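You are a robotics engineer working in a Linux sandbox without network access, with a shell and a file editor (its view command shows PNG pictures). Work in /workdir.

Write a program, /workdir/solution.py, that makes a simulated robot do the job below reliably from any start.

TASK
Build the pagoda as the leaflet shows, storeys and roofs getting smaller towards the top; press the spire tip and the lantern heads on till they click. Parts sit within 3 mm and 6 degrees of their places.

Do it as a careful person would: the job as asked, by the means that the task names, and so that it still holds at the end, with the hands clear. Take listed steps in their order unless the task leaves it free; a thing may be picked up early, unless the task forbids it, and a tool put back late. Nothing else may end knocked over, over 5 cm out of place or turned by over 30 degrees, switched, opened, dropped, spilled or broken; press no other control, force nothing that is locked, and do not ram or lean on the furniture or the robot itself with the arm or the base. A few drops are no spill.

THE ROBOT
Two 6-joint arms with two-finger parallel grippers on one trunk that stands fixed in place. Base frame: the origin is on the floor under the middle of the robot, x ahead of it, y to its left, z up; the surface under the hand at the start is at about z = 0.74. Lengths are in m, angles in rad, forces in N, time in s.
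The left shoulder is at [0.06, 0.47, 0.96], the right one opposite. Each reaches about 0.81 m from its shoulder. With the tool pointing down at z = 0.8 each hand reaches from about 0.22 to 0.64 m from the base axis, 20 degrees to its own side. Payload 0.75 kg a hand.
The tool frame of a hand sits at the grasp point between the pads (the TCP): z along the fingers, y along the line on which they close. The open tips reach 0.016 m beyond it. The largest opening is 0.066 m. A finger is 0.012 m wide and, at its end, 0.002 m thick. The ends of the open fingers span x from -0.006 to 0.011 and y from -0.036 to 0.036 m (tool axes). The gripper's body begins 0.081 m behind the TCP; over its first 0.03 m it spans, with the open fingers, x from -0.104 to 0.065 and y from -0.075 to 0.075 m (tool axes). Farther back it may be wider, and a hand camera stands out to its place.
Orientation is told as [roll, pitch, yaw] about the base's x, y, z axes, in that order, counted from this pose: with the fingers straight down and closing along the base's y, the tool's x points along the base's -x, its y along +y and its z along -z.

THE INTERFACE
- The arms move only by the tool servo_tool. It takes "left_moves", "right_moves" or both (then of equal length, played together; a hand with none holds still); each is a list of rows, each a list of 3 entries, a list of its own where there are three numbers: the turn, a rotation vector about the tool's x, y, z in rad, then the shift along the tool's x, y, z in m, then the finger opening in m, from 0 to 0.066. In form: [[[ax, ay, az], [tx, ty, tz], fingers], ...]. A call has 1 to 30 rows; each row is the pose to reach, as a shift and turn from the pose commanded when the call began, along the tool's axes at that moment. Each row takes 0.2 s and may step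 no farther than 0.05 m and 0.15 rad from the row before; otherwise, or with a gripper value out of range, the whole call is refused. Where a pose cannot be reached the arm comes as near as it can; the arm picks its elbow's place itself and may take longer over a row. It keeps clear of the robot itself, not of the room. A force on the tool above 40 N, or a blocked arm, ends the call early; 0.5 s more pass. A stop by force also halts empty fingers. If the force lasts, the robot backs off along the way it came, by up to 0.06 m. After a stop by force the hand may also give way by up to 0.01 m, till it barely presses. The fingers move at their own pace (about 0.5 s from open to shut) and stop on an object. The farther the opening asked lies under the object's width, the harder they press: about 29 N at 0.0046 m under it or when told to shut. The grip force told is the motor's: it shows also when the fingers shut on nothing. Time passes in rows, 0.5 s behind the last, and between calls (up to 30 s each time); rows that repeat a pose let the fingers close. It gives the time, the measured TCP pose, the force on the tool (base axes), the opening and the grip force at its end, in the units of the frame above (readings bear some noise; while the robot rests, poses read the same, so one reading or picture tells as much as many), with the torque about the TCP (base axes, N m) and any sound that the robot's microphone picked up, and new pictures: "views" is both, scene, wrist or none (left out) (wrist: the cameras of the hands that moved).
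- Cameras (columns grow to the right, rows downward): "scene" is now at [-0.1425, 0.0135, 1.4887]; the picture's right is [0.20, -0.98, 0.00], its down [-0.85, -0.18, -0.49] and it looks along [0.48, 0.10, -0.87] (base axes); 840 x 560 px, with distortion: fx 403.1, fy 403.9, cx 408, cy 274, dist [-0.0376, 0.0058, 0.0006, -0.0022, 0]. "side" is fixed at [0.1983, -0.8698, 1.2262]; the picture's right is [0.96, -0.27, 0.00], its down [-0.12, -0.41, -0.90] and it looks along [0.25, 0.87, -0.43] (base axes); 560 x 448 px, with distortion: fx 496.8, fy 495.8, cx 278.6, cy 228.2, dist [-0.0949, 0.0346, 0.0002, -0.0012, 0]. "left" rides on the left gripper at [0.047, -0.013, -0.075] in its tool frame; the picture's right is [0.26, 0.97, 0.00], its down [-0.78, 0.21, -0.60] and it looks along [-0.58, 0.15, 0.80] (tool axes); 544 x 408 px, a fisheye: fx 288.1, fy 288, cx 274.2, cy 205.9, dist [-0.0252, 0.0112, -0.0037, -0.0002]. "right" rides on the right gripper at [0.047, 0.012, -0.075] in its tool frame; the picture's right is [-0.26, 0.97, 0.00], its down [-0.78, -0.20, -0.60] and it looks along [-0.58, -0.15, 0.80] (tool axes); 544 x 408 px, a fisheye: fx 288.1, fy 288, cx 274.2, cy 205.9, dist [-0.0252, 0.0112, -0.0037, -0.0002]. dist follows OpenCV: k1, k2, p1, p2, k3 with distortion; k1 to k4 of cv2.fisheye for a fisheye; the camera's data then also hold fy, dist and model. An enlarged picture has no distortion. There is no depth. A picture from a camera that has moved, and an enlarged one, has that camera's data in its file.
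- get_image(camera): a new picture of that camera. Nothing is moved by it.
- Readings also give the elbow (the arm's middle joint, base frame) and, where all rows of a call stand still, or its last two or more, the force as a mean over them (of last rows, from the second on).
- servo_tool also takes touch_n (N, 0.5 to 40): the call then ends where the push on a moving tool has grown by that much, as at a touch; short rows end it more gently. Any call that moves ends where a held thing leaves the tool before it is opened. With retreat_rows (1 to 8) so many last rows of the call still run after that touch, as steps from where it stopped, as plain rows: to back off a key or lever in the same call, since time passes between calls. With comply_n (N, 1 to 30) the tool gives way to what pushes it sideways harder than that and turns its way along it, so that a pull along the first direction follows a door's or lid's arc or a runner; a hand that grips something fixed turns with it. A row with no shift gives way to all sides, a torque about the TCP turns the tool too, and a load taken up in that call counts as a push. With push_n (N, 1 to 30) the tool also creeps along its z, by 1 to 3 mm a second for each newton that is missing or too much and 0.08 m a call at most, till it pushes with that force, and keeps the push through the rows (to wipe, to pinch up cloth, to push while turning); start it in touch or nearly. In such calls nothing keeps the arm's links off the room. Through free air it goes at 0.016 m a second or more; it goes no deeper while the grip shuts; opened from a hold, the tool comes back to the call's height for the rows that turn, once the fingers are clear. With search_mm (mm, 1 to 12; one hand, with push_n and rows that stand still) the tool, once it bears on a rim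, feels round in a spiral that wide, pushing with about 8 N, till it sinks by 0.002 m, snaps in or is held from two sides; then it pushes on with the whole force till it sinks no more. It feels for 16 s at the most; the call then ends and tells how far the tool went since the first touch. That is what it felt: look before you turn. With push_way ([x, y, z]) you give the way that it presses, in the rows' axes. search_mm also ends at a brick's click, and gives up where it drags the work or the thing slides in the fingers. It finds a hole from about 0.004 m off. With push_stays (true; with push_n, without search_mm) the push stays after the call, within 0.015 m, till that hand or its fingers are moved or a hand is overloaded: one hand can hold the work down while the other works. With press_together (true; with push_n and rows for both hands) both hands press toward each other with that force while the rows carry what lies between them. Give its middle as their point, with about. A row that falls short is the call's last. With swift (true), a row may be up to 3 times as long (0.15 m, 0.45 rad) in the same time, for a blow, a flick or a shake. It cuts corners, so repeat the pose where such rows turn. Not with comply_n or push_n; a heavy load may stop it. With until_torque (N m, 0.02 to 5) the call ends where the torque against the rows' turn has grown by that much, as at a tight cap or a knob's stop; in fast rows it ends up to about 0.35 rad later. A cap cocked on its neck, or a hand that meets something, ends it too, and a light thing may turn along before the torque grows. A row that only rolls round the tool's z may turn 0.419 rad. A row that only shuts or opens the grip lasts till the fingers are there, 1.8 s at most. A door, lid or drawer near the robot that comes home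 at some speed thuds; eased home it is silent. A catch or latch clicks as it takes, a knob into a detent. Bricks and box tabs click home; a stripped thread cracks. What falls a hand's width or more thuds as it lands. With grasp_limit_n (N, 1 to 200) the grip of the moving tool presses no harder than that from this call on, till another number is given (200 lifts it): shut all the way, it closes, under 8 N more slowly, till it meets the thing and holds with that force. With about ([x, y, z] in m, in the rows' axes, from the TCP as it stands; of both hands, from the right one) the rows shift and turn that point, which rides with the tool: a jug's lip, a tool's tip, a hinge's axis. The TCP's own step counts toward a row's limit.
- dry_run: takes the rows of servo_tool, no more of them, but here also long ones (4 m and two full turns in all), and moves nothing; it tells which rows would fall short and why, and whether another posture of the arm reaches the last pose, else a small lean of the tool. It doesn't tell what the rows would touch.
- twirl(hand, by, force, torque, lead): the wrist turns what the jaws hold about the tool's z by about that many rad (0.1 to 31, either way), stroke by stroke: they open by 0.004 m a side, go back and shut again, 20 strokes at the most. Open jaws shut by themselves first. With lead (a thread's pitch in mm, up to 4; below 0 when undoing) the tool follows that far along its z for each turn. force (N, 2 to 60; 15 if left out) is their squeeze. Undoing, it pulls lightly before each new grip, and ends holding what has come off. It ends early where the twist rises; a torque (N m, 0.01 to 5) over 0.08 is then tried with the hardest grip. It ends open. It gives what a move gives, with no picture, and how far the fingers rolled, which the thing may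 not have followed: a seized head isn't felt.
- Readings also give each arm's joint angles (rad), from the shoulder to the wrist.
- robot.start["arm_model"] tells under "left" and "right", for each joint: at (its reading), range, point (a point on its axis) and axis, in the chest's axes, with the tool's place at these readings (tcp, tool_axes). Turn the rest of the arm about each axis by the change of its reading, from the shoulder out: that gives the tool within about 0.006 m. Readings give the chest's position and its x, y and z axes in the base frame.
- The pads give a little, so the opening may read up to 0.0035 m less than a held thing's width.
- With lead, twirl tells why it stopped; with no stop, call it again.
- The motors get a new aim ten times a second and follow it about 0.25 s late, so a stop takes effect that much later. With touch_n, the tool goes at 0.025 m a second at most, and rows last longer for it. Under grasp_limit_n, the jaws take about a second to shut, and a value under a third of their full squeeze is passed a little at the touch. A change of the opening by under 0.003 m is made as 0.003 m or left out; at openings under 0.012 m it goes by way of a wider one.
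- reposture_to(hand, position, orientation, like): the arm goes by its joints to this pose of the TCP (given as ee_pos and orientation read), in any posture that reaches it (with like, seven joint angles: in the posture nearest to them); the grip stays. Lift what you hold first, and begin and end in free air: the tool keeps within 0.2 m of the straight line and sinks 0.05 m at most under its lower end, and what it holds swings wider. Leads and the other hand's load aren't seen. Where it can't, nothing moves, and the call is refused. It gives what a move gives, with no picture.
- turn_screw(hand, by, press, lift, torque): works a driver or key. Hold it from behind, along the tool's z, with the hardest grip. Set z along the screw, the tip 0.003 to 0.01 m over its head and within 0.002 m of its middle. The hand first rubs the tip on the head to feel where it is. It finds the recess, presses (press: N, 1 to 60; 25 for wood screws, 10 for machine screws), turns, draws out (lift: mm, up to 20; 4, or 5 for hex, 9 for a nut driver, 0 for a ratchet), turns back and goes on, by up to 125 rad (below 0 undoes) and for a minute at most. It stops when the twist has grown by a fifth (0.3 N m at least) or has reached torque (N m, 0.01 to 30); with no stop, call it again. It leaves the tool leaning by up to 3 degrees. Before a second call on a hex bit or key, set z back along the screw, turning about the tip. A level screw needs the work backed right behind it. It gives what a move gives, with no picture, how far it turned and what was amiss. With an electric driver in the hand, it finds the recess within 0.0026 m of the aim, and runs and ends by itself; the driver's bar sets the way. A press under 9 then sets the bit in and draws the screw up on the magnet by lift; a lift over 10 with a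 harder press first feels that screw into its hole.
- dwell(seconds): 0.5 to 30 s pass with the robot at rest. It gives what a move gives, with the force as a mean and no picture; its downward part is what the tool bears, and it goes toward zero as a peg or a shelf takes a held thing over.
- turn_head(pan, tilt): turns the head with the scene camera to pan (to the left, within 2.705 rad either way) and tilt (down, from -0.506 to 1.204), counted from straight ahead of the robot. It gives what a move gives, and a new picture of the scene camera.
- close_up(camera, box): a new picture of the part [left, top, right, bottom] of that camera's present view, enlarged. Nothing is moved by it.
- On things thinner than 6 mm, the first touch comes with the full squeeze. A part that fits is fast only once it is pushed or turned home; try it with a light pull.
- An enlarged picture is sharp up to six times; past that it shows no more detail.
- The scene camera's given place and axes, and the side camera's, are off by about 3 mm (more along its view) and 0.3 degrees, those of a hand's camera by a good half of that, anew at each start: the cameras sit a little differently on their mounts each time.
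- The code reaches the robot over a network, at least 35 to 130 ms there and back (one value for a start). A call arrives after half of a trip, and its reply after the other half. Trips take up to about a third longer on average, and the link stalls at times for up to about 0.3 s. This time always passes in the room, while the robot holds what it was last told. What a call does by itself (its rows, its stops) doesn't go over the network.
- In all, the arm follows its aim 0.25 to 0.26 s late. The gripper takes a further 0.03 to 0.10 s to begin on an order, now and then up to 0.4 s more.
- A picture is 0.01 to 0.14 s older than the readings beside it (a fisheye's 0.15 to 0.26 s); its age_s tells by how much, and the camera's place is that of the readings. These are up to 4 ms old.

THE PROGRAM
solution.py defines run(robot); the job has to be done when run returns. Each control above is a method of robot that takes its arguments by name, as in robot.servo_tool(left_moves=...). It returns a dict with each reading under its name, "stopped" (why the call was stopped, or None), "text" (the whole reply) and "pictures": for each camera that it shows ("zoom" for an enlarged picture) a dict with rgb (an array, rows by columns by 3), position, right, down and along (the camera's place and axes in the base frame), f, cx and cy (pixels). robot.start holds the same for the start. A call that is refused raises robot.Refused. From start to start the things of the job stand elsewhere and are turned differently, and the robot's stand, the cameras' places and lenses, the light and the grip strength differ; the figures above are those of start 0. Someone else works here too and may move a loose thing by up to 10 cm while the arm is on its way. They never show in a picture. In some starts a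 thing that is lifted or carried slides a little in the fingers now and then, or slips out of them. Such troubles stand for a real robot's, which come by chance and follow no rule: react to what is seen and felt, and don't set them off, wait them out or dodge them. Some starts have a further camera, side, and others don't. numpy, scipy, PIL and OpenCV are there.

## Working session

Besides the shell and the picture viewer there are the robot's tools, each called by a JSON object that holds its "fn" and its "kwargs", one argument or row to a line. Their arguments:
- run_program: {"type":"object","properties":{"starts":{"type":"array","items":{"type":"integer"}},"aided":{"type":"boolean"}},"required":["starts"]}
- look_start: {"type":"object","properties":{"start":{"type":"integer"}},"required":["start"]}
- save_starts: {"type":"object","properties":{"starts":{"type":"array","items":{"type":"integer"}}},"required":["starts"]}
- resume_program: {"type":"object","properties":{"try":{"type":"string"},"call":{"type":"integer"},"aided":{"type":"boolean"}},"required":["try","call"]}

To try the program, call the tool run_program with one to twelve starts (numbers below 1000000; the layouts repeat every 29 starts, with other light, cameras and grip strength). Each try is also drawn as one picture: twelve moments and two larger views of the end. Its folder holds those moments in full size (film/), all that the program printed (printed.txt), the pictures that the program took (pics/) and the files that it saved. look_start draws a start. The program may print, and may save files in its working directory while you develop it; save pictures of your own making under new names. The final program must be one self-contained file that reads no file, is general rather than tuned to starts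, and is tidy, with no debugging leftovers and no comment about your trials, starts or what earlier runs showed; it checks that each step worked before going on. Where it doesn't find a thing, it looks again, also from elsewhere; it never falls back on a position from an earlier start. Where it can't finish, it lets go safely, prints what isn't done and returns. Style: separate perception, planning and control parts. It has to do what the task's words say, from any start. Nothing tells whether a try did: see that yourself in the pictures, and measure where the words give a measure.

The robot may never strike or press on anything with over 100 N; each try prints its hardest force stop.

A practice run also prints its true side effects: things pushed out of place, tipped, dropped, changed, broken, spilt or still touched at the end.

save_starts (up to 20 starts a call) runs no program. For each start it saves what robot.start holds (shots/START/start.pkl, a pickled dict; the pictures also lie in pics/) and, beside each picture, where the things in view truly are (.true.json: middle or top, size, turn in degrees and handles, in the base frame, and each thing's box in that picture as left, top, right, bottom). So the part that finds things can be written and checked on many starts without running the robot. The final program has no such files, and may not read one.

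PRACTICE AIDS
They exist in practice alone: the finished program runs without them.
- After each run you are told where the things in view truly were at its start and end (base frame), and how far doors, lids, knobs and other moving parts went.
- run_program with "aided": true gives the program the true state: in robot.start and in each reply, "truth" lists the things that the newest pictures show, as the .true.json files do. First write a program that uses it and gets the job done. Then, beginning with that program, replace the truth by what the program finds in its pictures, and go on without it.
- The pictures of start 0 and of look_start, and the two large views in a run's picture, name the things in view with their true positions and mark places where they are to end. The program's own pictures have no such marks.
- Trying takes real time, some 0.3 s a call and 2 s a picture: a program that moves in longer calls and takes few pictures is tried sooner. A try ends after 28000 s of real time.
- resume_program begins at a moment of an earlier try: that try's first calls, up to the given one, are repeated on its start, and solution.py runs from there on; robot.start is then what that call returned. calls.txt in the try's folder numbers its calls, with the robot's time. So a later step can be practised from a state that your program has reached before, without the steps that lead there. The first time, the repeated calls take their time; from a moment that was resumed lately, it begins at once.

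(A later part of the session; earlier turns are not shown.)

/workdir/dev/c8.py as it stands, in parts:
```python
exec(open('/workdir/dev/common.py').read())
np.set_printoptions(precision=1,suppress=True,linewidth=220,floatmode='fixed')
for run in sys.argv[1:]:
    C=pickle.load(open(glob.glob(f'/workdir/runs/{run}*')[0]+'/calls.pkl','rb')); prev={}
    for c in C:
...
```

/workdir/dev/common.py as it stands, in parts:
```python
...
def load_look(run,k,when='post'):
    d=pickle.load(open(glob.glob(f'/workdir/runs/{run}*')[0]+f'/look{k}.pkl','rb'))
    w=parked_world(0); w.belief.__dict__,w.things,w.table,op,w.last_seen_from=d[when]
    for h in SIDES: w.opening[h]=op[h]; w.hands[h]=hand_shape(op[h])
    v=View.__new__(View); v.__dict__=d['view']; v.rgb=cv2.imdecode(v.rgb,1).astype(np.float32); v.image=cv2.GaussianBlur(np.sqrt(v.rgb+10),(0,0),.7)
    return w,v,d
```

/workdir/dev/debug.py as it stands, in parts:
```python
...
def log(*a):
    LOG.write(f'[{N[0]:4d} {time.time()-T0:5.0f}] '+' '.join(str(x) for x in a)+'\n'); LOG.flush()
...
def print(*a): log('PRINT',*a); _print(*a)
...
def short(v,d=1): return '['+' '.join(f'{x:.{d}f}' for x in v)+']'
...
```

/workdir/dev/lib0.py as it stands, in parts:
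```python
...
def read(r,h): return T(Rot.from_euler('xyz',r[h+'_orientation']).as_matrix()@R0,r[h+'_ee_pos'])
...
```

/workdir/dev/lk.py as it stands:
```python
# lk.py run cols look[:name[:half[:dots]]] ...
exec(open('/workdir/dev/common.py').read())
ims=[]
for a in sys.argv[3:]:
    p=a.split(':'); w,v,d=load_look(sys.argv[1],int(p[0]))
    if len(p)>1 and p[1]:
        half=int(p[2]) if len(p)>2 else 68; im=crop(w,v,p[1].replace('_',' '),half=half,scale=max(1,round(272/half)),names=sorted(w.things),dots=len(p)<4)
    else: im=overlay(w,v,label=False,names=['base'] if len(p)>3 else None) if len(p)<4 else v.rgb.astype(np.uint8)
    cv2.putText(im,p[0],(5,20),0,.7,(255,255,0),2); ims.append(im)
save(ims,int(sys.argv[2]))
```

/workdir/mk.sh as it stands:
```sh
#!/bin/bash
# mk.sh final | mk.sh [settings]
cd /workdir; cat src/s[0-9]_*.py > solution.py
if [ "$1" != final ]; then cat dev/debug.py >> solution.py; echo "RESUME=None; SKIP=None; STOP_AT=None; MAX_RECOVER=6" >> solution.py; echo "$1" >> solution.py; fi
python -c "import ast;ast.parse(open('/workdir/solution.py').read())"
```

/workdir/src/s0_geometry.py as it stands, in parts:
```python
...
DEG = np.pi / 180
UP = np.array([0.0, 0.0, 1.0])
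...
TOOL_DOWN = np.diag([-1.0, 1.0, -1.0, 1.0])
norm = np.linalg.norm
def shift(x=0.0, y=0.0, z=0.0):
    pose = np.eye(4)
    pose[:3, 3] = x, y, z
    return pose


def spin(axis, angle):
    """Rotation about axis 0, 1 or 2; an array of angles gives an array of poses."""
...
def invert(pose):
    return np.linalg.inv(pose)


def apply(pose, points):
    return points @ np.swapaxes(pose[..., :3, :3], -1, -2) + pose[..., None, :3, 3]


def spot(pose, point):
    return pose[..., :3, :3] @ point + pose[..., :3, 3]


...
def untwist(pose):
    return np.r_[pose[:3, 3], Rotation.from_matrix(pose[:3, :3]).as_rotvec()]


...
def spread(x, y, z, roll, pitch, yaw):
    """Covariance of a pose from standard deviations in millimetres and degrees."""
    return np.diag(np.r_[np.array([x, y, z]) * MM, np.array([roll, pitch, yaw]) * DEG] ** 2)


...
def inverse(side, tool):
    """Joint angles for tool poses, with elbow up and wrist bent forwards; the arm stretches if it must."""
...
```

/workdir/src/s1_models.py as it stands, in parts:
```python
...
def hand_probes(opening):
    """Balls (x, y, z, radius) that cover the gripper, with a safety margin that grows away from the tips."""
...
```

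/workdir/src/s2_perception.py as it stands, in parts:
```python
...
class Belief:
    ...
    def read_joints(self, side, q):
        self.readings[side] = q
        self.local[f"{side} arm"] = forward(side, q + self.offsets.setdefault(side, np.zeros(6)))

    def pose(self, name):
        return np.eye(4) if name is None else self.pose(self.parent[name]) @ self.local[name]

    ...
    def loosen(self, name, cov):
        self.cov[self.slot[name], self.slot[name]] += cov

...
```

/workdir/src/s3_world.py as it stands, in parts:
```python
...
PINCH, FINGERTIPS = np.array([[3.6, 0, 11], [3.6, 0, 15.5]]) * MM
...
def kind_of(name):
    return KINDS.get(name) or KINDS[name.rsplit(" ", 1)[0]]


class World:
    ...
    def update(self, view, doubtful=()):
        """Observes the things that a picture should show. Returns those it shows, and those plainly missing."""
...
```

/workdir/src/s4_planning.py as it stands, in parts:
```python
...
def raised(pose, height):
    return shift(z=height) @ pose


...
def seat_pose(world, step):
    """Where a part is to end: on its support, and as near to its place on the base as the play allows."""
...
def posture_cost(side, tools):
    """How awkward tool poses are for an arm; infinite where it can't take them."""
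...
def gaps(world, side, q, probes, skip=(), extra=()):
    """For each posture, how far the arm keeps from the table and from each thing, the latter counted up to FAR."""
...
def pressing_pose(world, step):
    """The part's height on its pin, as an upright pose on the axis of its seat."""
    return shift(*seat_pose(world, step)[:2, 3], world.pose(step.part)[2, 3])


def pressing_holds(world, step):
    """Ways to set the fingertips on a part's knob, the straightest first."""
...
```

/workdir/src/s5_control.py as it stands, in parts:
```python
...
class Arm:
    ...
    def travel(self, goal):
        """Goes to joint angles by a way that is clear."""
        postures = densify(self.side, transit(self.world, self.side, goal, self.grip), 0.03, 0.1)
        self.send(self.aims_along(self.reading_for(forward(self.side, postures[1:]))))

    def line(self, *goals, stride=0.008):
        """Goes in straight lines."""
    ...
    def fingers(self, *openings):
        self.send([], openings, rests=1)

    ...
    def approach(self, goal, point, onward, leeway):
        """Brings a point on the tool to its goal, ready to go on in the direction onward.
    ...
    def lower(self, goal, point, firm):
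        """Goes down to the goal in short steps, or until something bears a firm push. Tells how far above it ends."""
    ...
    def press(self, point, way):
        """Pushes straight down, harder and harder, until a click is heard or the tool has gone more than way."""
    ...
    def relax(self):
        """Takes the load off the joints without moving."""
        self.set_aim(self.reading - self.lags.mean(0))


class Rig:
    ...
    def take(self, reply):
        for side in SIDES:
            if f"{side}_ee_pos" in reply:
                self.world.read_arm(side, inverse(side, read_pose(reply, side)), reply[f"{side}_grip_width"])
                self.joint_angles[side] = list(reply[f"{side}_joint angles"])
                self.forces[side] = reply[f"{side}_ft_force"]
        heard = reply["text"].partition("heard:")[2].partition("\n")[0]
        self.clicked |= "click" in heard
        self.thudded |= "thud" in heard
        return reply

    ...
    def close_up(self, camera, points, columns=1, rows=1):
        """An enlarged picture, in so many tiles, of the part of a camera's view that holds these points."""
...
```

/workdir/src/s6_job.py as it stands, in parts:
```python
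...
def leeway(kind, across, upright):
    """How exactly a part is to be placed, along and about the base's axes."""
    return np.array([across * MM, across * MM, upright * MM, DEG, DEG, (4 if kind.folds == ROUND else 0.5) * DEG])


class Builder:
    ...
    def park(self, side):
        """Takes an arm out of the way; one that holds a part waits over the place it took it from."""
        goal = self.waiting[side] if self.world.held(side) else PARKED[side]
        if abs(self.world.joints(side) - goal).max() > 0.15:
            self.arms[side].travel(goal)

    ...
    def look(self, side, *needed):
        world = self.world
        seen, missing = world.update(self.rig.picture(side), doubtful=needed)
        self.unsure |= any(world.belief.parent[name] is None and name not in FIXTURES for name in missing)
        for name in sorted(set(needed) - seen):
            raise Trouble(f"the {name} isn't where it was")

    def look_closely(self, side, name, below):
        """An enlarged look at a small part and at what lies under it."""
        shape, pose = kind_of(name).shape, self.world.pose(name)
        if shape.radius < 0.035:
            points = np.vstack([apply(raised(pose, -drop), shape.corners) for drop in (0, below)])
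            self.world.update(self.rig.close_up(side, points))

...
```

```bash
cd /workdir && cut -c1-420 runs/016_start24/log.txt | head -50 | cut -c1-420 | grep -v "  look[0-9][0-9]"; python dev/lk.py 016 3 1:head_1:68 2 3:head_1:68 4 5 6:head_1:68
```

```text
[ 180   268] PRESS head 1
[ 183   274]   look1 left f288 0.4s: base 0.78/167/0.6/s2, roof 2 0.88/102/0.7/s3, head 1 0.77/82/0.4/s1, roof 1 0.77/60/0.3/s1, stairs 0.68/55/0.1/s0, roof tray 0.81/50/0.1/s0, parts tray 0.94/44/0.0/s0, storey 5 0.57/18/0.2/s0, leaflet 0.83/12/0.3/s1  
[ 184   275]   look2 left f1384 0.1s: head 1 0.73/83/0.7/s2, base 0.67/30/0.3/s3  
[ 188   278]   approach up [0.6 -0.1 -3.1] [-0.1 -0.2 0.3] n 3 tilt [-0.0 0.0 -0.1]
[ 197   291] REPLY None ['heard: snap']
[ 213   322]   press w0.0 [[-0.4 -0.5 -0.0 2 -2 -1] [0.1 -0.9 -0.1 2 -2 3] [0.1 -0.9 -0.1 1 0 5] [0.2 -0.3 -0.3 3 -2 8] [-2.0 1.8 -1.6 -2 0 8] [-1.9 1.6 -1.8 1 -1 10] [-1.9 1.6 -2.6 2 -1 10] [-1.8 1.4 -3.9 -1 0 12] [-1.9 1.4 -4.1 -2 0 15] [-1.3 1.5 -4.2 -1 1 17] [-1.1 0.6 -4.1 -2 1 19] [-0.3 0.2 -4.3 -2 1 22] [-0.4 0.4 -4.3 -1 1 23] [0.1 -0.2 -4.4 1 -1 27] [0.2 -0.3 -4.5 0 0 29] [-0.3 0.3 -4.6 0 1 32] [0.2 -0.3 -4.7 
[ 217   330]   look3 left f288 0.3s: base 0.77/180/0.2/s2, roof 2 0.86/103/0.3/s2, head 1 0.81/80/6.5/s7, roof 1 0.76/74/0.3/s1, roof tray 0.81/52/0.1/s1, parts tray 0.89/45/0.1/s0, stairs 0.67/39/0.2/s1, leaflet 0.79/13/0.3/s1  
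[ 218   331]   look4 left f1328 0.2s: head 1 0.74/81/1.0/s4, base 0.75/30/0.3/s3, post 1 NO  
[ 218   331]   seat head 1 [4.0 2.0 1.5] tilt 8.6 truth err None
[ 218   331] PRINT Trouble: the head 1 doesn't sit right.
[ 218   331] RECOVER
[ 228   342]   look5 scene f1523 0.5s: parts tray 0.89/491/0.2/s3, base 0.85/322/0.0/s0, roof tray 0.89/211/0.2/s2, roof 5 0.86/156/0.2/s0, storey 1 0.87/142/0.1/s1, roof 1 0.91/139/0.2/s1, roof 2 0.91/139/0.1/s1, storey 3 0.93/138/0.0/s0, roof 3 0.86/133/0.8/s0, roof 4 0.87/133/0.2/s0, storey 4 0.90/133/0.1/s0, storey 5 0.89/132/0.1/s0, storey 2 0.96/121/0.1/s0, ring 3 0.86/115/0.1/s0, ring 1 0.86/114/0.1/s0, ring 2
[ 228   342] SURVEY missing [] 1s
[ 228   342] PICK head 1 left [322. 211. 795.] lean9 o36 q[-0.86  0.37  2.05  0.23  0.72  1.71]
[ 231   351]   look6 left f288 0.4s: base 0.70/159/0.7/s2, storey 2 0.83/95/0.1/s0, stairs 0.70/90/0.3/s2, head 1 0.68/85/0.3/s1, post 2 0.79/44/0.2/s0, roof tray 0.79/40/0.3/s1, storey 3 0.70/28/0.1/s0, parts tray 0.84/29/0.2/s0  
[ 233   354]   look7 left f288 0.3s: base 0.73/146/0.3/s2, stairs 0.77/89/0.2/s1, head 1 0.67/86/0.2/s1, storey 2 0.73/71/0.2/s1, roof tray 0.79/36/0.1/s0, parts tray 0.86/22/0.1/s0, post 1 NO, post 2 0.79/12/0.1/s0  
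[ 238   357]   approach up [-0.1 0.1 -3.4] [-1.0 -0.9 0.5] [-0.4 0.1 -0.5] n 5 tilt [0.2 -0.2 0.2]
[ 241   360]   grasp w-2.0 [-0.6 -1.5 0.3 0.3 -0.1 -0.1]
[ 242   364] MOUNT head 1 left [331. 213. 794.] lean0 o36 q[-0.76  0.39  2.01 -0.01  0.74  0.7 ]
[ 244   372]   look8 left f288 0.6s: base 0.82/167/1.2/s2, storey 1 0.67/119/1.8/s3, storey 3 0.76/127/0.2/s0, parts tray 0.54/116/0.3/s1, ring 1 0.51/114/0.2/s0, ring 2 NO, ring 3 0.62/114/0.1/s0, storey 2 0.83/112/0.0/s0, head 1 0.59/80/0.4/s2, post 1 0.50/56/4.1/s1, post 2 0.78/66/0.1/s0, tip NO, head 2 NO, spire 0.96/23/0.0/s0, roof tray 0.86/17/0.1/s0 MISSING {'tip', 'ring 2'}
[ 246   377]   look9 left f288 0.5s: base 0.81/136/0.3/s1, storey 2 0.81/128/0.1/s0, storey 3 0.73/123/0.1/s0, ring 1 0.41/114/0.1/s0, ring 2 NO, ring 3 0.63/114/0.1/s0, parts tray 0.49/109/0.1/s0, storey 1 0.69/101/0.1/s0, head 1 0.62/79/0.2/s0, post 2 0.62/66/0.0/s0, head 2 NO, tip 0.54/35/0.2/s0, post 1 0.42/31/0.6/s3, stairs 0.71/30/0.0/s0, roof tray 0.79/27/0.2/s1, roof 1 0.98/15/0.1/s0, roof 2 0.89/12/0.0/s0 MI
[ 257   392]   approach up [0.0 -0.6 -3.1] [-1.2 0.1 -0.7] [-0.5 0.1 -0.6] [-0.6 0.2 -0.5] [-0.5 0.4 -0.1] n 10 tilt [-0.2 0.2 0.3]
[ 261   398]   lower [-0.9 0.9 -15.1]9 [-0.7 1.4 -15.0]10 [-0.3 2.1 -15.0]11 [-0.2 2.2 -14.9]14 tilt [0.2 0.3 -0.0]
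[ 268   408]   lower [-0.6 0.6 -14.9]9 [-0.6 0.6 -14.9]10 [-0.8 0.1 -14.8]14 tilt [0.4 0.1 -0.1]
[ 274   417]   lower [-1.4 1.6 -14.7]9 [-2.2 2.9 -14.2]12 tilt [0.6 0.5 -0.2]
[ 280   426]   lower [-0.8 1.6 -14.1]9 [-0.8 2.2 -13.6]14 tilt [0.3 0.5 0.1]
[ 286   435]   lower [-1.9 1.0 -14.9]11 [-2.1 1.2 -14.8]12 tilt [0.7 0.6 0.0]
[ 293   445]   lower [-2.6 1.4 -14.0]9 [-2.8 1.8 -13.9]11 [-2.8 2.0 -13.9]14 tilt [0.6 0.5 0.0]
[ 298   452]   lower [-0.6 0.6 -14.2]12 tilt [0.4 0.3 0.0]
[ 304   461]   lower [-1.5 1.7 -14.5]9 [-2.0 2.1 -14.4]12 tilt [0.3 0.6 -0.3]
[ 305   462] PRINT Trouble: the head 1 doesn't go on.
[ 305   462] RECOVER
[ 314   476] SURVEY missing [] 1s
[ 314   480] PUT_DOWN head 1 left [283.  -7. 763.] lean4 o36 q[-1.13  0.81  1.33 -0.02  0.92  0.46]
```

View /workdir/pics/x.png

```text
read_image /workdir/pics/x.png failed: ret.returncode=1, ret.stderr=b'convert: the picture is 7260x2126 pixels; each side may be at most 4096\n'
```

```bash
cd /workdir && python dev/lk.py 016 3 1:head_1:68 2 3:head_1:68 4 5:head_1:45 6:head_1:68 
```

```text
(no output)
```

View /workdir/pics/x.png

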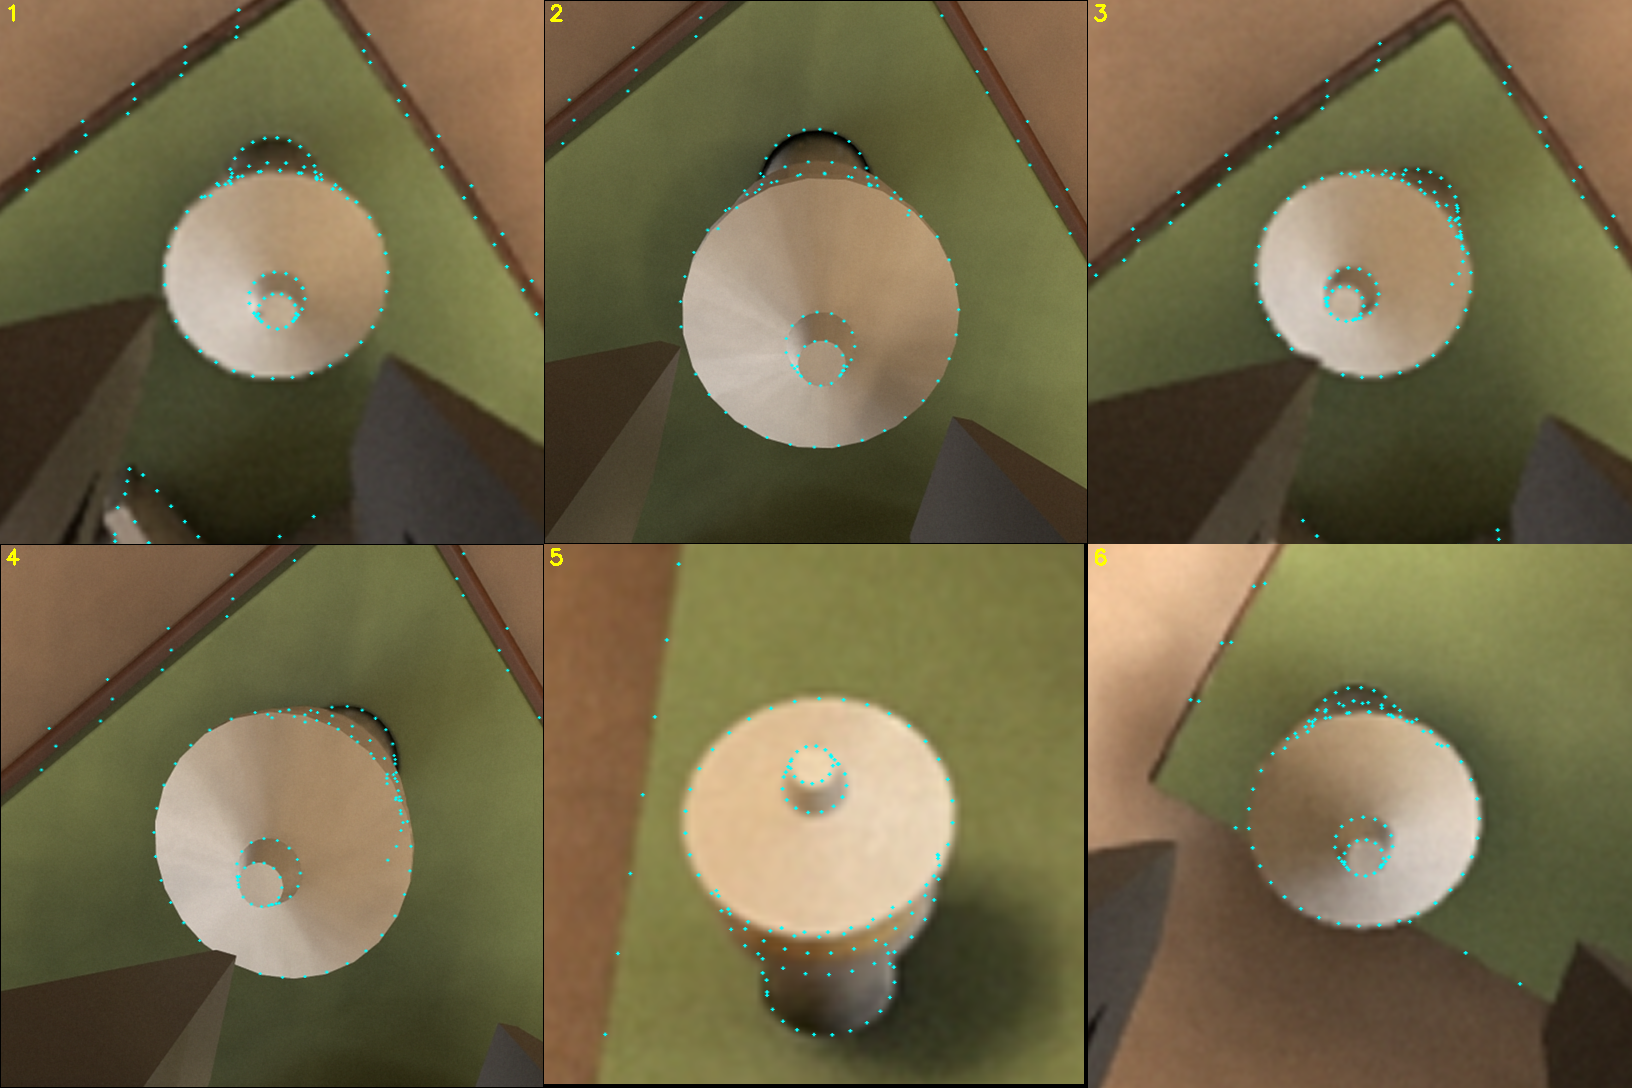

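```bash
cd /workdir && cat > dev/c9.py <<'E'
exec(open('/workdir/dev/common.py').read())
np.set_printoptions(precision=1,suppress=True,linewidth=220,floatmode='fixed')
# c9.py run look part a b : fingertips in the part's frame (upright, tool yaw)
w,v,d=load_look(sys.argv[1],int(sys.argv[2])); name=sys.argv[3].replace('_',' '); P=w.pose(name)
C=pickle.load(open(glob.glob(f'/workdir/runs/{sys.argv[1]}*')[0]+'/calls.pkl','rb'))
for c in C:
    if int(sys.argv[4])<=c['n']<=int(sys.argv[5]):
        w.belief.read_joints(c['side'],c['q']); T=w.pose(c['side']+' hand'); e=spot(T,FINGERTIPS)-P[:3,3]
        print(c['n'],c['rows'],'tip xy(tool) z',np.r_[e@(T[:3,0]*[1,1,0]),e@(T[:3,1]*[1,1,0]),e[2]]*1e3,'w %.1f'%(c['w']*1e3),'F(tool xy) z',np.r_[np.array(c['F'])@(T[:3,:2]*[[1],[1],[0]]),c['F'][2]],'tilt',T[:2,2]/DEG)
E
python dev/c9.py 016 2 head_1 186 216; grep -n "" runs/016_start24/calls.txt | sed -n 186,192p
```

```text
186 0 tip xy(tool) z [-1.2 -0.2 29.4] w 19.9 F(tool xy) z [5.4 1.0 0.5] tilt [0.4 0.5]
187 0 tip xy(tool) z [ 0.7 -0.3 23.1] w 19.9 F(tool xy) z [-2.0 -1.0  2.0] tilt [-0.1  0.2]
188 0 tip xy(tool) z [ 0.3  0.3 19.7] w 19.9 F(tool xy) z [-1.1 -0.9  2.0] tilt [0.0 0.0]
189 0 tip xy(tool) z [ 0.6  0.5 19.6] w 19.9 F(tool xy) z [-0.9  0.5 -0.9] tilt [0.1 0.1]
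190 6 tip xy(tool) z [ 0.3  1.0 20.0] w 0.0 F(tool xy) z [1.3 0.7 0.1] tilt [0.2 0.2]
191 2 tip xy(tool) z [ 0.2  0.4 19.9] w 0.0 F(tool xy) z [-2.3 -0.3 -0.7] tilt [ 0.0 -0.0]
192 2 tip xy(tool) z [-0.3  0.4 19.8] w 0.0 F(tool xy) z [-2.7  0.1  3.0] tilt [ 0.2 -0.1]
193 2 tip xy(tool) z [-0.3  0.4 19.8] w 0.0 F(tool xy) z [-0.8  0.9  5.1] tilt [ 0.2 -0.1]
194 2 tip xy(tool) z [-0.0  1.0 19.7] w 0.0 F(tool xy) z [-3.0  0.6  8.0] tilt [ 0.3 -0.0]
195 2 tip xy(tool) z [ 3.0  1.0 18.4] w 0.0 F(tool xy) z [ 0.9 -1.2  8.2] tilt [-0.0  0.3]
196 2 tip xy(tool) z [ 2.8  1.0 18.2] w 0.0 F(tool xy) z [-1.5  0.2 10.0] tilt [0.0 0.3]
197 2 tip xy(tool) z [ 2.8  0.9 17.4] w 0.0 F(tool xy) z [-1.9  0.6 10.3] tilt [0.1 0.2]
198 2 tip xy(tool) z [ 2.6  0.8 16.1] w 0.0 F(tool xy) z [ 0.8 -1.2 12.3] tilt [0.1 0.2]
199 2 tip xy(tool) z [ 2.7  0.7 15.9] w 0.0 F(tool xy) z [ 1.5 -1.2 15.2] tilt [0.1 0.2]
200 2 tip xy(tool) z [ 2.3  1.2 15.8] w 0.0 F(tool xy) z [ 1.9 -0.0 17.4] tilt [0.2 0.2]
201 2 tip xy(tool) z [ 1.5  0.8 15.9] w 0.0 F(tool xy) z [ 2.0 -1.1 19.2] tilt [0.4 0.1]
202 2 tip xy(tool) z [ 0.7  0.9 15.7] w 0.0 F(tool xy) z [ 1.8 -0.6 21.9] tilt [ 0.5 -0.1]
203 2 tip xy(tool) z [ 0.9  1.0 15.7] w 0.0 F(tool xy) z [ 1.6 -0.2 22.7] tilt [ 0.4 -0.0]
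204 2 tip xy(tool) z [ 0.1  0.9 15.6] w 0.0 F(tool xy) z [-1.4 -0.0 26.6] tilt [ 0.6 -0.2]
205 2 tip xy(tool) z [-0.0  0.9 15.5] w 0.0 F(tool xy) z [ 0.2 -0.5 29.1] tilt [ 0.7 -0.3]
206 2 tip xy(tool) z [ 0.7  1.0 15.4] w 0.0 F(tool xy) z [ 0.7  0.3 31.8] tilt [ 0.5 -0.1]
207 2 tip xy(tool) z [-0.0  0.9 15.3] w 0.0 F(tool xy) z [-2.6 -1.6 34.7] tilt [ 0.7 -0.3]
208 2 tip xy(tool) z [ 0.1  1.0 15.5] w 0.0 F(tool xy) z [ 4.6 -0.8 27.8] tilt [ 0.6 -0.2]
209 2 tip xy(tool) z [ 0.1  0.7 15.7] w 0.0 F(tool xy) z [ 1.0 -1.4 20.1] tilt [ 0.6 -0.3]
210 2 tip xy(tool) z [-0.6  0.6 15.8] w 0.0 F(tool xy) z [-0.8 -0.2 15.2] tilt [ 0.7 -0.4]
211 2 tip xy(tool) z [-1.6  0.4 16.1] w 0.0 F(tool xy) z [-3.2 -0.6 12.1] tilt [ 0.8 -0.6]
212 2 tip xy(tool) z [-1.0  0.4 16.1] w 0.0 F(tool xy) z [ 0.9 -1.4 11.7] tilt [ 0.8 -0.5]
213 2 tip xy(tool) z [-1.0  0.4 16.1] w 0.0 F(tool xy) z [-1.3 -0.9 10.4] tilt [ 0.8 -0.5]
214 0 tip xy(tool) z [-0.8  0.5 16.5] w 0.0 F(tool xy) z [-1.3  0.4  1.9] tilt [ 0.8 -0.5]
215 4 tip xy(tool) z [-0.9  1.0 16.5] w 19.9 F(tool xy) z [-0.4  0.7  0.6] tilt [ 0.8 -0.5]
216 8 tip xy(tool) z [-0.6  0.9 43.2] w 19.9 F(tool xy) z [ 0.8  0.8 -4.6] tilt [ 0.9 -0.7]
186:186 337.0 s reposture_to
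187:187 337.8 s reposture_to
188:188 338.7 s reposture_to
189:189 339.5 s reposture_to
190:190 341.3 s servo_tool
191:191 342.4 s servo_tool
192:192 343.4 s servo_tool
```

```bash
cd /workdir && sed -i 's/self.clicked |= "click" in heard/self.clicked |= "click" in heard or "snap" in heard/' src/s5_control.py && cat > dev/x3.py <<'E'
def SETUP(b):
    w=b.world; w.belief.local['head 1']=w.belief.local['head 1']@shift(z=.003); w.belief.loosen('head 1',spread(1,1,2,3,3,1))
    def build():
        step=[s for s in b.steps if s.part=='head 1'][0]; name='head 1'
        hold=pressing_holds(w,step)[0]; arm=b.arms[hold.side]
        tool=lambda h:raised(pressing_pose(w,step),h)@hold.grip
        def rel(): return short(untwist(invert(seat_pose(w,step))@w.pose(name))[:3]*1e3),np.degrees(np.arccos(w.pose(name)[2,2])).round(1)
        b.park('right'); arm.grip=.02; arm.travel(inverse(arm.side,tool(.022))); b.look('left',name); b.look_closely('left',name,.01); log('before',*rel())
        arm.fingers(.012,.004,0,0); arm.line(tool(.014)); arm.approach(tool(.007),FINGERTIPS,-UP,leeway(kind_of(name),.6,1))
        h=arm.lower(tool(-.008),FINGERTIPS,6); log('closed fingers touch at',h*1e3-8+20)
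        b.rig.close_up('left',apply(w.pose(name),kind_of(name).shape.corners))
        arm.line(tool(.022)); arm.fingers(.008,.016,.02); b.look('left',name); b.look_closely('left',name,.01); log('after touch',*rel())
        arm.fingers(.016,.011); arm.line(tool(.012)); arm.approach(tool(.001),FINGERTIPS,-UP,leeway(kind_of(name),.5,1)); arm.relax(); arm.fingers(.0065,.0065); log('w',w.opening['left'])
        b.rig.close_up('left',apply(w.pose(name),kind_of(name).shape.corners))
        h=arm.lower(tool(-.008),FINGERTIPS,6); log('straddling fingers touch at',h*1e3-8+20,w.opening['left'])
        arm.press(FINGERTIPS,.014); b.rig.close_up('left',apply(w.pose(name),kind_of(name).shape.corners))
        arm.relax(); arm.fingers(.011,.015,.02); arm.line(raised(arm.tool,.025),stride=.006)
        w.belief.local[name]=w.belief.local[name]@shift(z=-.003); w.belief.loosen(name,spread(1,1,2,3,3,1)); b.look('left',name); b.look_closely('left',name,.01); log('after press',*rel())
    b.build=build; b.finish=lambda:0
E
./mk.sh "RESUME='/workdir/runs/014_start24/state180.pkl'
$(cat dev/x3.py)"
```

```text
(no output)
```

{"fn": "resume_program", "kwargs": {
  "try": "014_start24",
  "call": 180
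}}

```text
start 24: the program ran to its end; ended at 366 s after 37 calls; force stops 0; side effects: none; picture: runs/017_start24/film.png
truly, at the start (base frame, m): pagoda base middle [0.405, 0.164, 0.76], turned -83.0 degrees; stone stairs middle [0.28, 0.0, 0.761], turned -90.0 degrees; first storey middle [0.5, -0.17, 0.758], turned -90.0 degrees; first roof middle [0.516, 0.334, 0.762], turned -176.0 degrees; second storey middle [0.425, 0.0, 0.758], turned -90.0 degrees; second roof middle [0.379, 0.358, 0.762], turned -92.0 degrees; third storey middle [0.425, -0.085, 0.758], turned -90.0 degrees; third roof middle [0.558, 0.5, 0.762], turned 9.0 degrees; fourth storey middle [0.491, -0.018, 0.758], turned 56.0 degrees; fourth roof middle [0.308, 0.51, 0.762], turned -92.0 degrees; fifth storey middle [0.599, -0.12, 0.752], turned -4.0 degrees; fifth roof middle [0.416, 0.592, 0.759], turned -119.0 degrees; spire middle [0.425, -0.175, 0.777], turned -90.0 degrees; spire ring middle [0.398, -0.258, 0.746], turned 136.0 degrees; spire ring middle [0.35, -0.055, 0.752], turned -90.0 degrees; spire ring middle [0.364, -0.106, 0.752], turned -5.0 degrees
truly, at the end (base frame, m): pagoda base middle [0.405, 0.164, 0.76], turned -83.0 degrees; stone stairs middle [0.375, 0.16, 0.761], turned -83.0 degrees; first storey middle [0.5, -0.17, 0.758], turned -90.0 degrees; first roof middle [0.516, 0.334, 0.762], turned -176.0 degrees; second storey middle [0.425, 0.0, 0.758], turned -90.0 degrees; second roof middle [0.379, 0.358, 0.762], turned -92.0 degrees; third storey middle [0.425, -0.085, 0.758], turned -90.0 degrees; third roof middle [0.558, 0.5, 0.762], turned 9.0 degrees; fourth storey middle [0.491, -0.018, 0.758], turned 56.0 degrees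; fourth roof middle [0.308, 0.51, 0.762], turned -92.0 degrees; fifth storey middle [0.599, -0.12, 0.752], turned -4.0 degrees; fifth roof middle [0.416, 0.592, 0.759], turned -119.0 degrees; spire middle [0.425, -0.175, 0.777], turned -90.0 degrees; spire ring middle [0.398, -0.258, 0.746], turned 136.0 degrees; spire ring middle [0.35, -0.055, 0.752], turned -90.0 degrees; spire ring middle [0.364, -0.106, 0.752], turned -5.0 degrees
calls 217 looks 6 real 39s cpu 2s
```

```bash
cd /workdir && cut -c1-520 runs/017_start24/log.txt | grep -v "  look"; ls runs/017_start24/pics | tail -14; python - <<'E'
import cv2,glob,numpy as np
f=sorted(glob.glob('/workdir/runs/017_start24/pics/*zoom*.png'))[-6:]
ims=[cv2.imread(x) for x in f]; cv2.imwrite('/workdir/pics/x.png',np.vstack([np.hstack(ims[:3]),np.hstack(ims[3:])]))
E
```

```text
[ 184     8] before [0.0 0.2 6.1] 1.5
[ 189    12]   approach up [0.1 -0.4 -3.1] [0.1 -0.5 -0.2] n 3 tilt [-0.1 -0.1 -0.1]
[ 192    15]   lower [-0.1 -0.2 -11.4]3 [-0.4 0.4 -8.7]8 [-1.1 0.9 -8.6]9 tilt [0.3 0.2 0.0]
[ 192    15] closed fingers touch at 20.574189443698586
[ 197    20] after touch [-0.1 0.5 5.9] 1.3
[ 202    24]   approach up [-0.6 -0.1 -3.4] [-0.1 -0.4 -0.2] n 3 tilt [-0.0 0.1 -0.2]
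[ 204    25] w 0.006
[ 208    28]   lower [-1.4 0.3 -8.4]2 [-2.2 1.0 -4.4]6 [-1.7 0.6 -4.1]8 tilt [0.2 0.5 -0.1]
[ 208    28] straddling fingers touch at 16.132948293537165 0.0065
[ 211    33] REPLY None ['heard: snap']
[ 211    33]   press w6.7 [[-0.8 0.6 -0.3 -1 1 9] [-1.4 1.0 -2.0 -1 0 10] [-1.4 1.1 -2.9 1 -2 11]]
[ 217    39] after press [-0.0 -0.4 3.3] 1.0
[ 217    39] PRINT calls 217 looks 6 real 39s cpu 2s
226_zoom.json
226_zoom.png
229_left.json
229_left.png
230_zoom.json
230_zoom.png
238_zoom.json
238_zoom.png
246_zoom.json
246_zoom.png
250_left.json
250_left.png
251_zoom.json
251_zoom.png
```

View /workdir/pics/x.png

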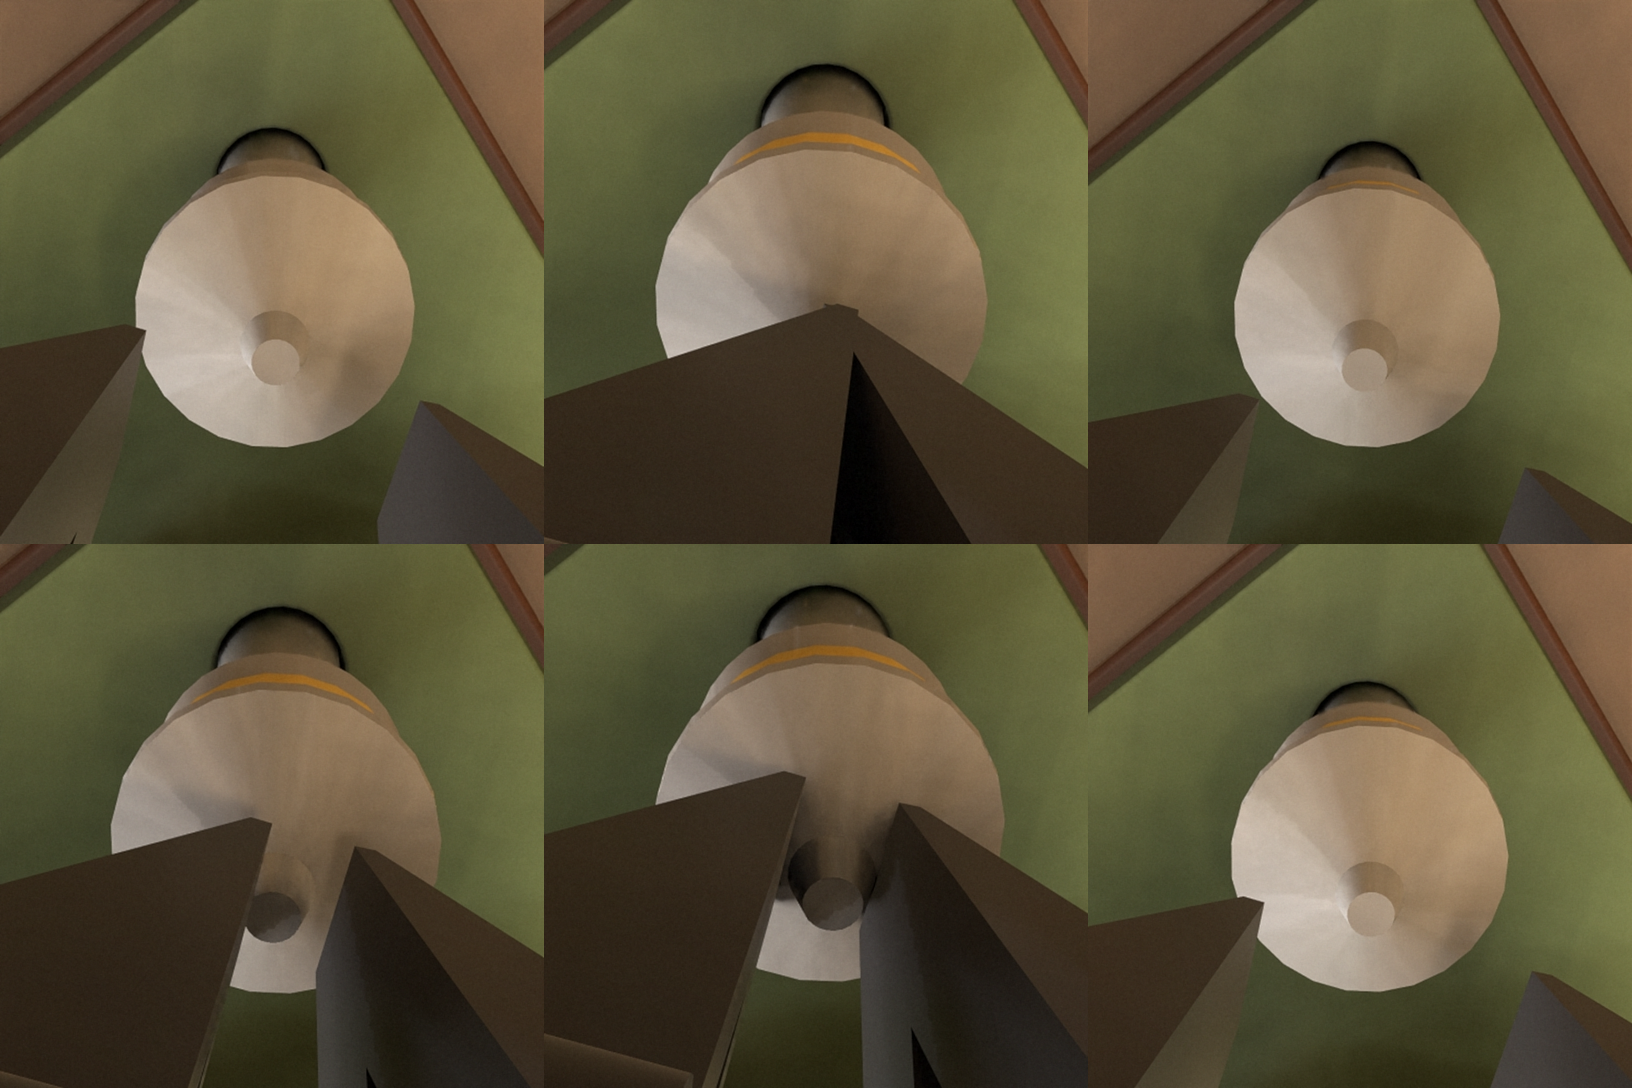

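```bash
cd /workdir && cat > dev/x4.py <<'E'
def SETUP(b):
    w=b.world; w.belief.local['head 1']=w.belief.local['head 1']@shift(z=.003); w.belief.loosen('head 1',spread(1,1,2,3,3,1))
    def side_view(side,name,z):
        arm=b.arms[side]; P=w.pose(name)[:3,3]+[0,0,z]
        tools=(shift(*P)@spin(2,np.arange(24)[:,None]*np.pi/12)@spin(1,np.array([-1.2,-1.0,1.0,1.2,1.4,1.57]))@TOOL_DOWN@shift(.005,0,-.03)).reshape(-1,4,4)
        cam=tools@w.belief.local[side]; d=P-cam[:,:3,3]; elev=np.arcsin(-d[:,2]/norm(d,axis=1))
        ok=np.isfinite(posture_cost(side,tools))&(gaps(w,side,inverse(side,tools),hand_probes(.066)).min(1)>.008)
        k=np.argmin(np.where(ok,abs(elev),9)); log('elev',np.degrees(elev[k]))
        arm.grip=.066; arm.travel(inverse(side,tools[k])); b.look(side)
        w.update(b.rig.close_up(side,np.array([P+[x,y,h] for x in(-.02,.02) for y in(-.02,.02) for h in(-.03,.03)])))
    def build():
        step=[s for s in b.steps if s.part=='head 1'][0]; name='head 1'
        b.park('right'); side_view('left','post 1',.035); side_view('left','post 2',.025)
        hold=pressing_holds(w,step)[0]; arm=b.arms[hold.side]
        tool=lambda h:raised(pressing_pose(w,step),h)@hold.grip
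        def rel(): return short(untwist(invert(seat_pose(w,step))@w.pose(name))[:3]*1e3),np.degrees(np.arccos(w.pose(name)[2,2])).round(1)
        T=lambda h:shift(*spot(w.pose('base'),np.array([.058,.0,.014+h])))@spin(2,-.8)@TOOL_DOWN@shift(*-FINGERTIPS)
        arm.grip=.03; arm.travel(inverse('left',T(.035))); b.look('left'); arm.line(T(.015)); b.look('left'); arm.fingers(.02,.01,0,0); arm.line(T(.006)); log('base touch',arm.lower(T(-.008),FINGERTIPS,7)*1e3-8)
        arm.line(T(.035))
        arm.grip=.02; arm.travel(inverse(arm.side,tool(.022))); b.look('left',name); b.look_closely('left',name,.01); log('before',*rel())
        arm.fingers(.016,.011); arm.line(tool(.012)); arm.approach(tool(-.001),FINGERTIPS,-UP,leeway(kind_of(name),.5,1)); arm.relax(); arm.fingers(.0065,.0065); log('w',w.opening['left'])
        arm.press(FINGERTIPS,.014)
        arm.relax(); arm.fingers(.011,.015,.02); arm.line(raised(arm.tool,.025),stride=.006)
        w.belief.local[name]=w.belief.local[name]@shift(z=-.003); w.belief.loosen(name,spread(1,1,2,3,3,1)); b.look('left',name); b.look_closely('left',name,.01); log('after press',*rel())
        side_view('left','post 1',.035); log('after side',*rel())
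    b.build=build; b.finish=lambda:0
E
./mk.sh "RESUME='/workdir/runs/014_start24/state180.pkl'
$(cat dev/x4.py)"
```

```text
(no output)
```

{"fn": "resume_program", "kwargs": {
  "try": "014_start24",
  "call": 180
}}

```text
start 24: the program ran to its end; ended at 356 s after 8 calls; force stops 0; side effects: none; picture: runs/018_start24/film.png
truly, at the start (base frame, m): pagoda base middle [0.405, 0.164, 0.76], turned -83.0 degrees; stone stairs middle [0.28, 0.0, 0.761], turned -90.0 degrees; first storey middle [0.5, -0.17, 0.758], turned -90.0 degrees; first roof middle [0.516, 0.334, 0.762], turned -176.0 degrees; second storey middle [0.425, 0.0, 0.758], turned -90.0 degrees; second roof middle [0.379, 0.358, 0.762], turned -92.0 degrees; third storey middle [0.425, -0.085, 0.758], turned -90.0 degrees; third roof middle [0.558, 0.5, 0.762], turned 9.0 degrees; fourth storey middle [0.491, -0.018, 0.758], turned 56.0 degrees; fourth roof middle [0.308, 0.51, 0.762], turned -92.0 degrees; fifth storey middle [0.599, -0.12, 0.752], turned -4.0 degrees; fifth roof middle [0.416, 0.592, 0.759], turned -119.0 degrees; spire middle [0.425, -0.175, 0.777], turned -90.0 degrees; spire ring middle [0.398, -0.258, 0.746], turned 136.0 degrees; spire ring middle [0.35, -0.055, 0.752], turned -90.0 degrees; spire ring middle [0.364, -0.106, 0.752], turned -5.0 degrees
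truly, at the end (base frame, m): pagoda base middle [0.405, 0.164, 0.76], turned -83.0 degrees; stone stairs middle [0.375, 0.16, 0.761], turned -83.0 degrees; first storey middle [0.5, -0.17, 0.758], turned -90.0 degrees; first roof middle [0.516, 0.334, 0.762], turned -176.0 degrees; second storey middle [0.425, 0.0, 0.758], turned -90.0 degrees; second roof middle [0.379, 0.358, 0.762], turned -92.0 degrees; third storey middle [0.425, -0.085, 0.758], turned -90.0 degrees; third roof middle [0.558, 0.5, 0.762], turned 9.0 degrees; fourth storey middle [0.491, -0.018, 0.758], turned 56.0 degrees; fourth roof middle [0.308, 0.51, 0.762], turned -92.0 degrees; fifth storey middle [0.599, -0.12, 0.752], turned -4.0 degrees; fifth roof middle [0.416, 0.592, 0.759], turned -119.0 degrees; spire middle [0.425, -0.175, 0.777], turned -90.0 degrees; spire ring middle [0.398, -0.258, 0.746], turned 136.0 degrees; spire ring middle [0.35, -0.055, 0.752], turned -90.0 degrees; spire ring middle [0.364, -0.106, 0.752], turned -5.0 degrees
     ~~~~~~~~~^^^^^^^^^^^^^^^^^^^^^^
  File "solution.py", line 2042, in side_view
    arm.grip=.066; arm.travel(inverse(side,tools[k])); b.look(side)
                   ~~~~~~~~~~^^^^^^^^^^^^^^^^^^^^^^^^
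  File "solution.py", line 1446, in travel
    self.send(self.aims_along(self.reading_for(forward(self.side, postures[1:]))))
    ~~~~~~~~~^^^^^^^^^^^^^^^^^^^^^^^^^^^^^^^^^^^^^^^^^^^^^^^^^^^^^^^^^^^^^^^^^^^^^
  File "solution.py", line 1908, in <lambda>
    old=getattr(cls,name); setattr(cls,name,lambda self,*a,**k:f(old,self,*a,**k))
                                                               ~^^^^^^^^^^^^^^^^^
  File "solution.py", line 1925, in _
    try: old(s,*a,**k)
         ~~~^^^^^^^^^^
  File "solution.py", line 1418, in send
    raise Trouble(f"the {self.side} arm was stopped: {reply['stopped'] or 'out of reach'}")
<run_path>.Trouble: the left arm was stopped: out of reach

calls 188 looks 2 real 23s cpu 3s
```

```bash
cd /workdir && cut -c1-320 runs/018_start24/log.txt | cut -c1-200; python dev/lk.py 018 3 2 4 $(ls runs/018_start24/look*.pkl | wc -l)
```

```text
[ 180     1] elev 6.587174254732452
[ 184    12]   look1 left f288 0.5s: base 0.73/140/3.8/s9, head 1 0.61/109/2.1/s2, storey 1 0.51/92/0.9/s1, ring 1 NO, ring 3 NO, storey 4 0.56/66/0.3/s1, parts tray 0.77/64/0.3/s1, storey 2 0.42/56/0
[ 185    13]   look2 left f693 0.3s: head 1 0.52/109/0.3/s2, parts tray 0.96/51/0.2/s2, post 1 0.69/44/0.6/s9, base 0.75/42/0.1/s1  
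[ 185    13] elev -4.850044843702281
[ 188    23] REPLY None ["left hand out of reach, approached as far as the arm can: row 10 (row 10: the arm would meet the robot's body; short by 0.024 m and 0.052 rad)", 'the left wrist leant on some
[ 188    23] PRINT      ~~~~~~~~~^^^^^^^^^^^^^^^^^^^^^^
  File "solution.py", line 2042, in side_view
    arm.grip=.066; arm.travel(inverse(side,tools[k])); b.look(side)
                   ~~~~~~~~~~^^^^^^^^^^^^^^^^^^^^^^^^
  File "solution.py", line 1446, in travel
    self.send(self.aims_along(self.reading_for(forward(self.side, postures[1:]))))
    ~~~~~~~~~^^^^^^^^^^^^^^^^^^^^^^^^^^^^^^^^^^^^^^^^^^^^^^^^^^^^^^^^^^^^^^^^^^^^^
  File "solution.py", line 1908, in <lambda>
    old=getattr(cls,name); setattr(cls,name,lambda self,*a,**k:f(old,self,*a,**k))
                                                               ~^^^^^^^^^^^^^^^^^
  File "solution.py", line 1925, in _
    try: old(s,*a,**k)
         ~~~^^^^^^^^^^
  File "solution.py", line 1418, in send
    raise Trouble(f"the {self.side} arm was stopped: {reply['stopped'] or 'out of reach'}")
<run_path>.Trouble: the left arm was stopped: out of reach

[ 188    23] PRINT calls 188 looks 2 real 23s cpu 3sTraceback (most recent call last):
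  File "/workdir/dev/lk.py", line 5, in <module>
    p=a.split(':'); w,v,d=load_look(sys.argv[1],int(p[0]))
                          ~~~~~~~~~^^^^^^^^^^^^^^^^^^^^^^^
  File "<string>", line 50, in load_look
FileNotFoundError: [Errno 2] No such file or directory: '/workdir/runs/018_start24/look4.pkl'
```

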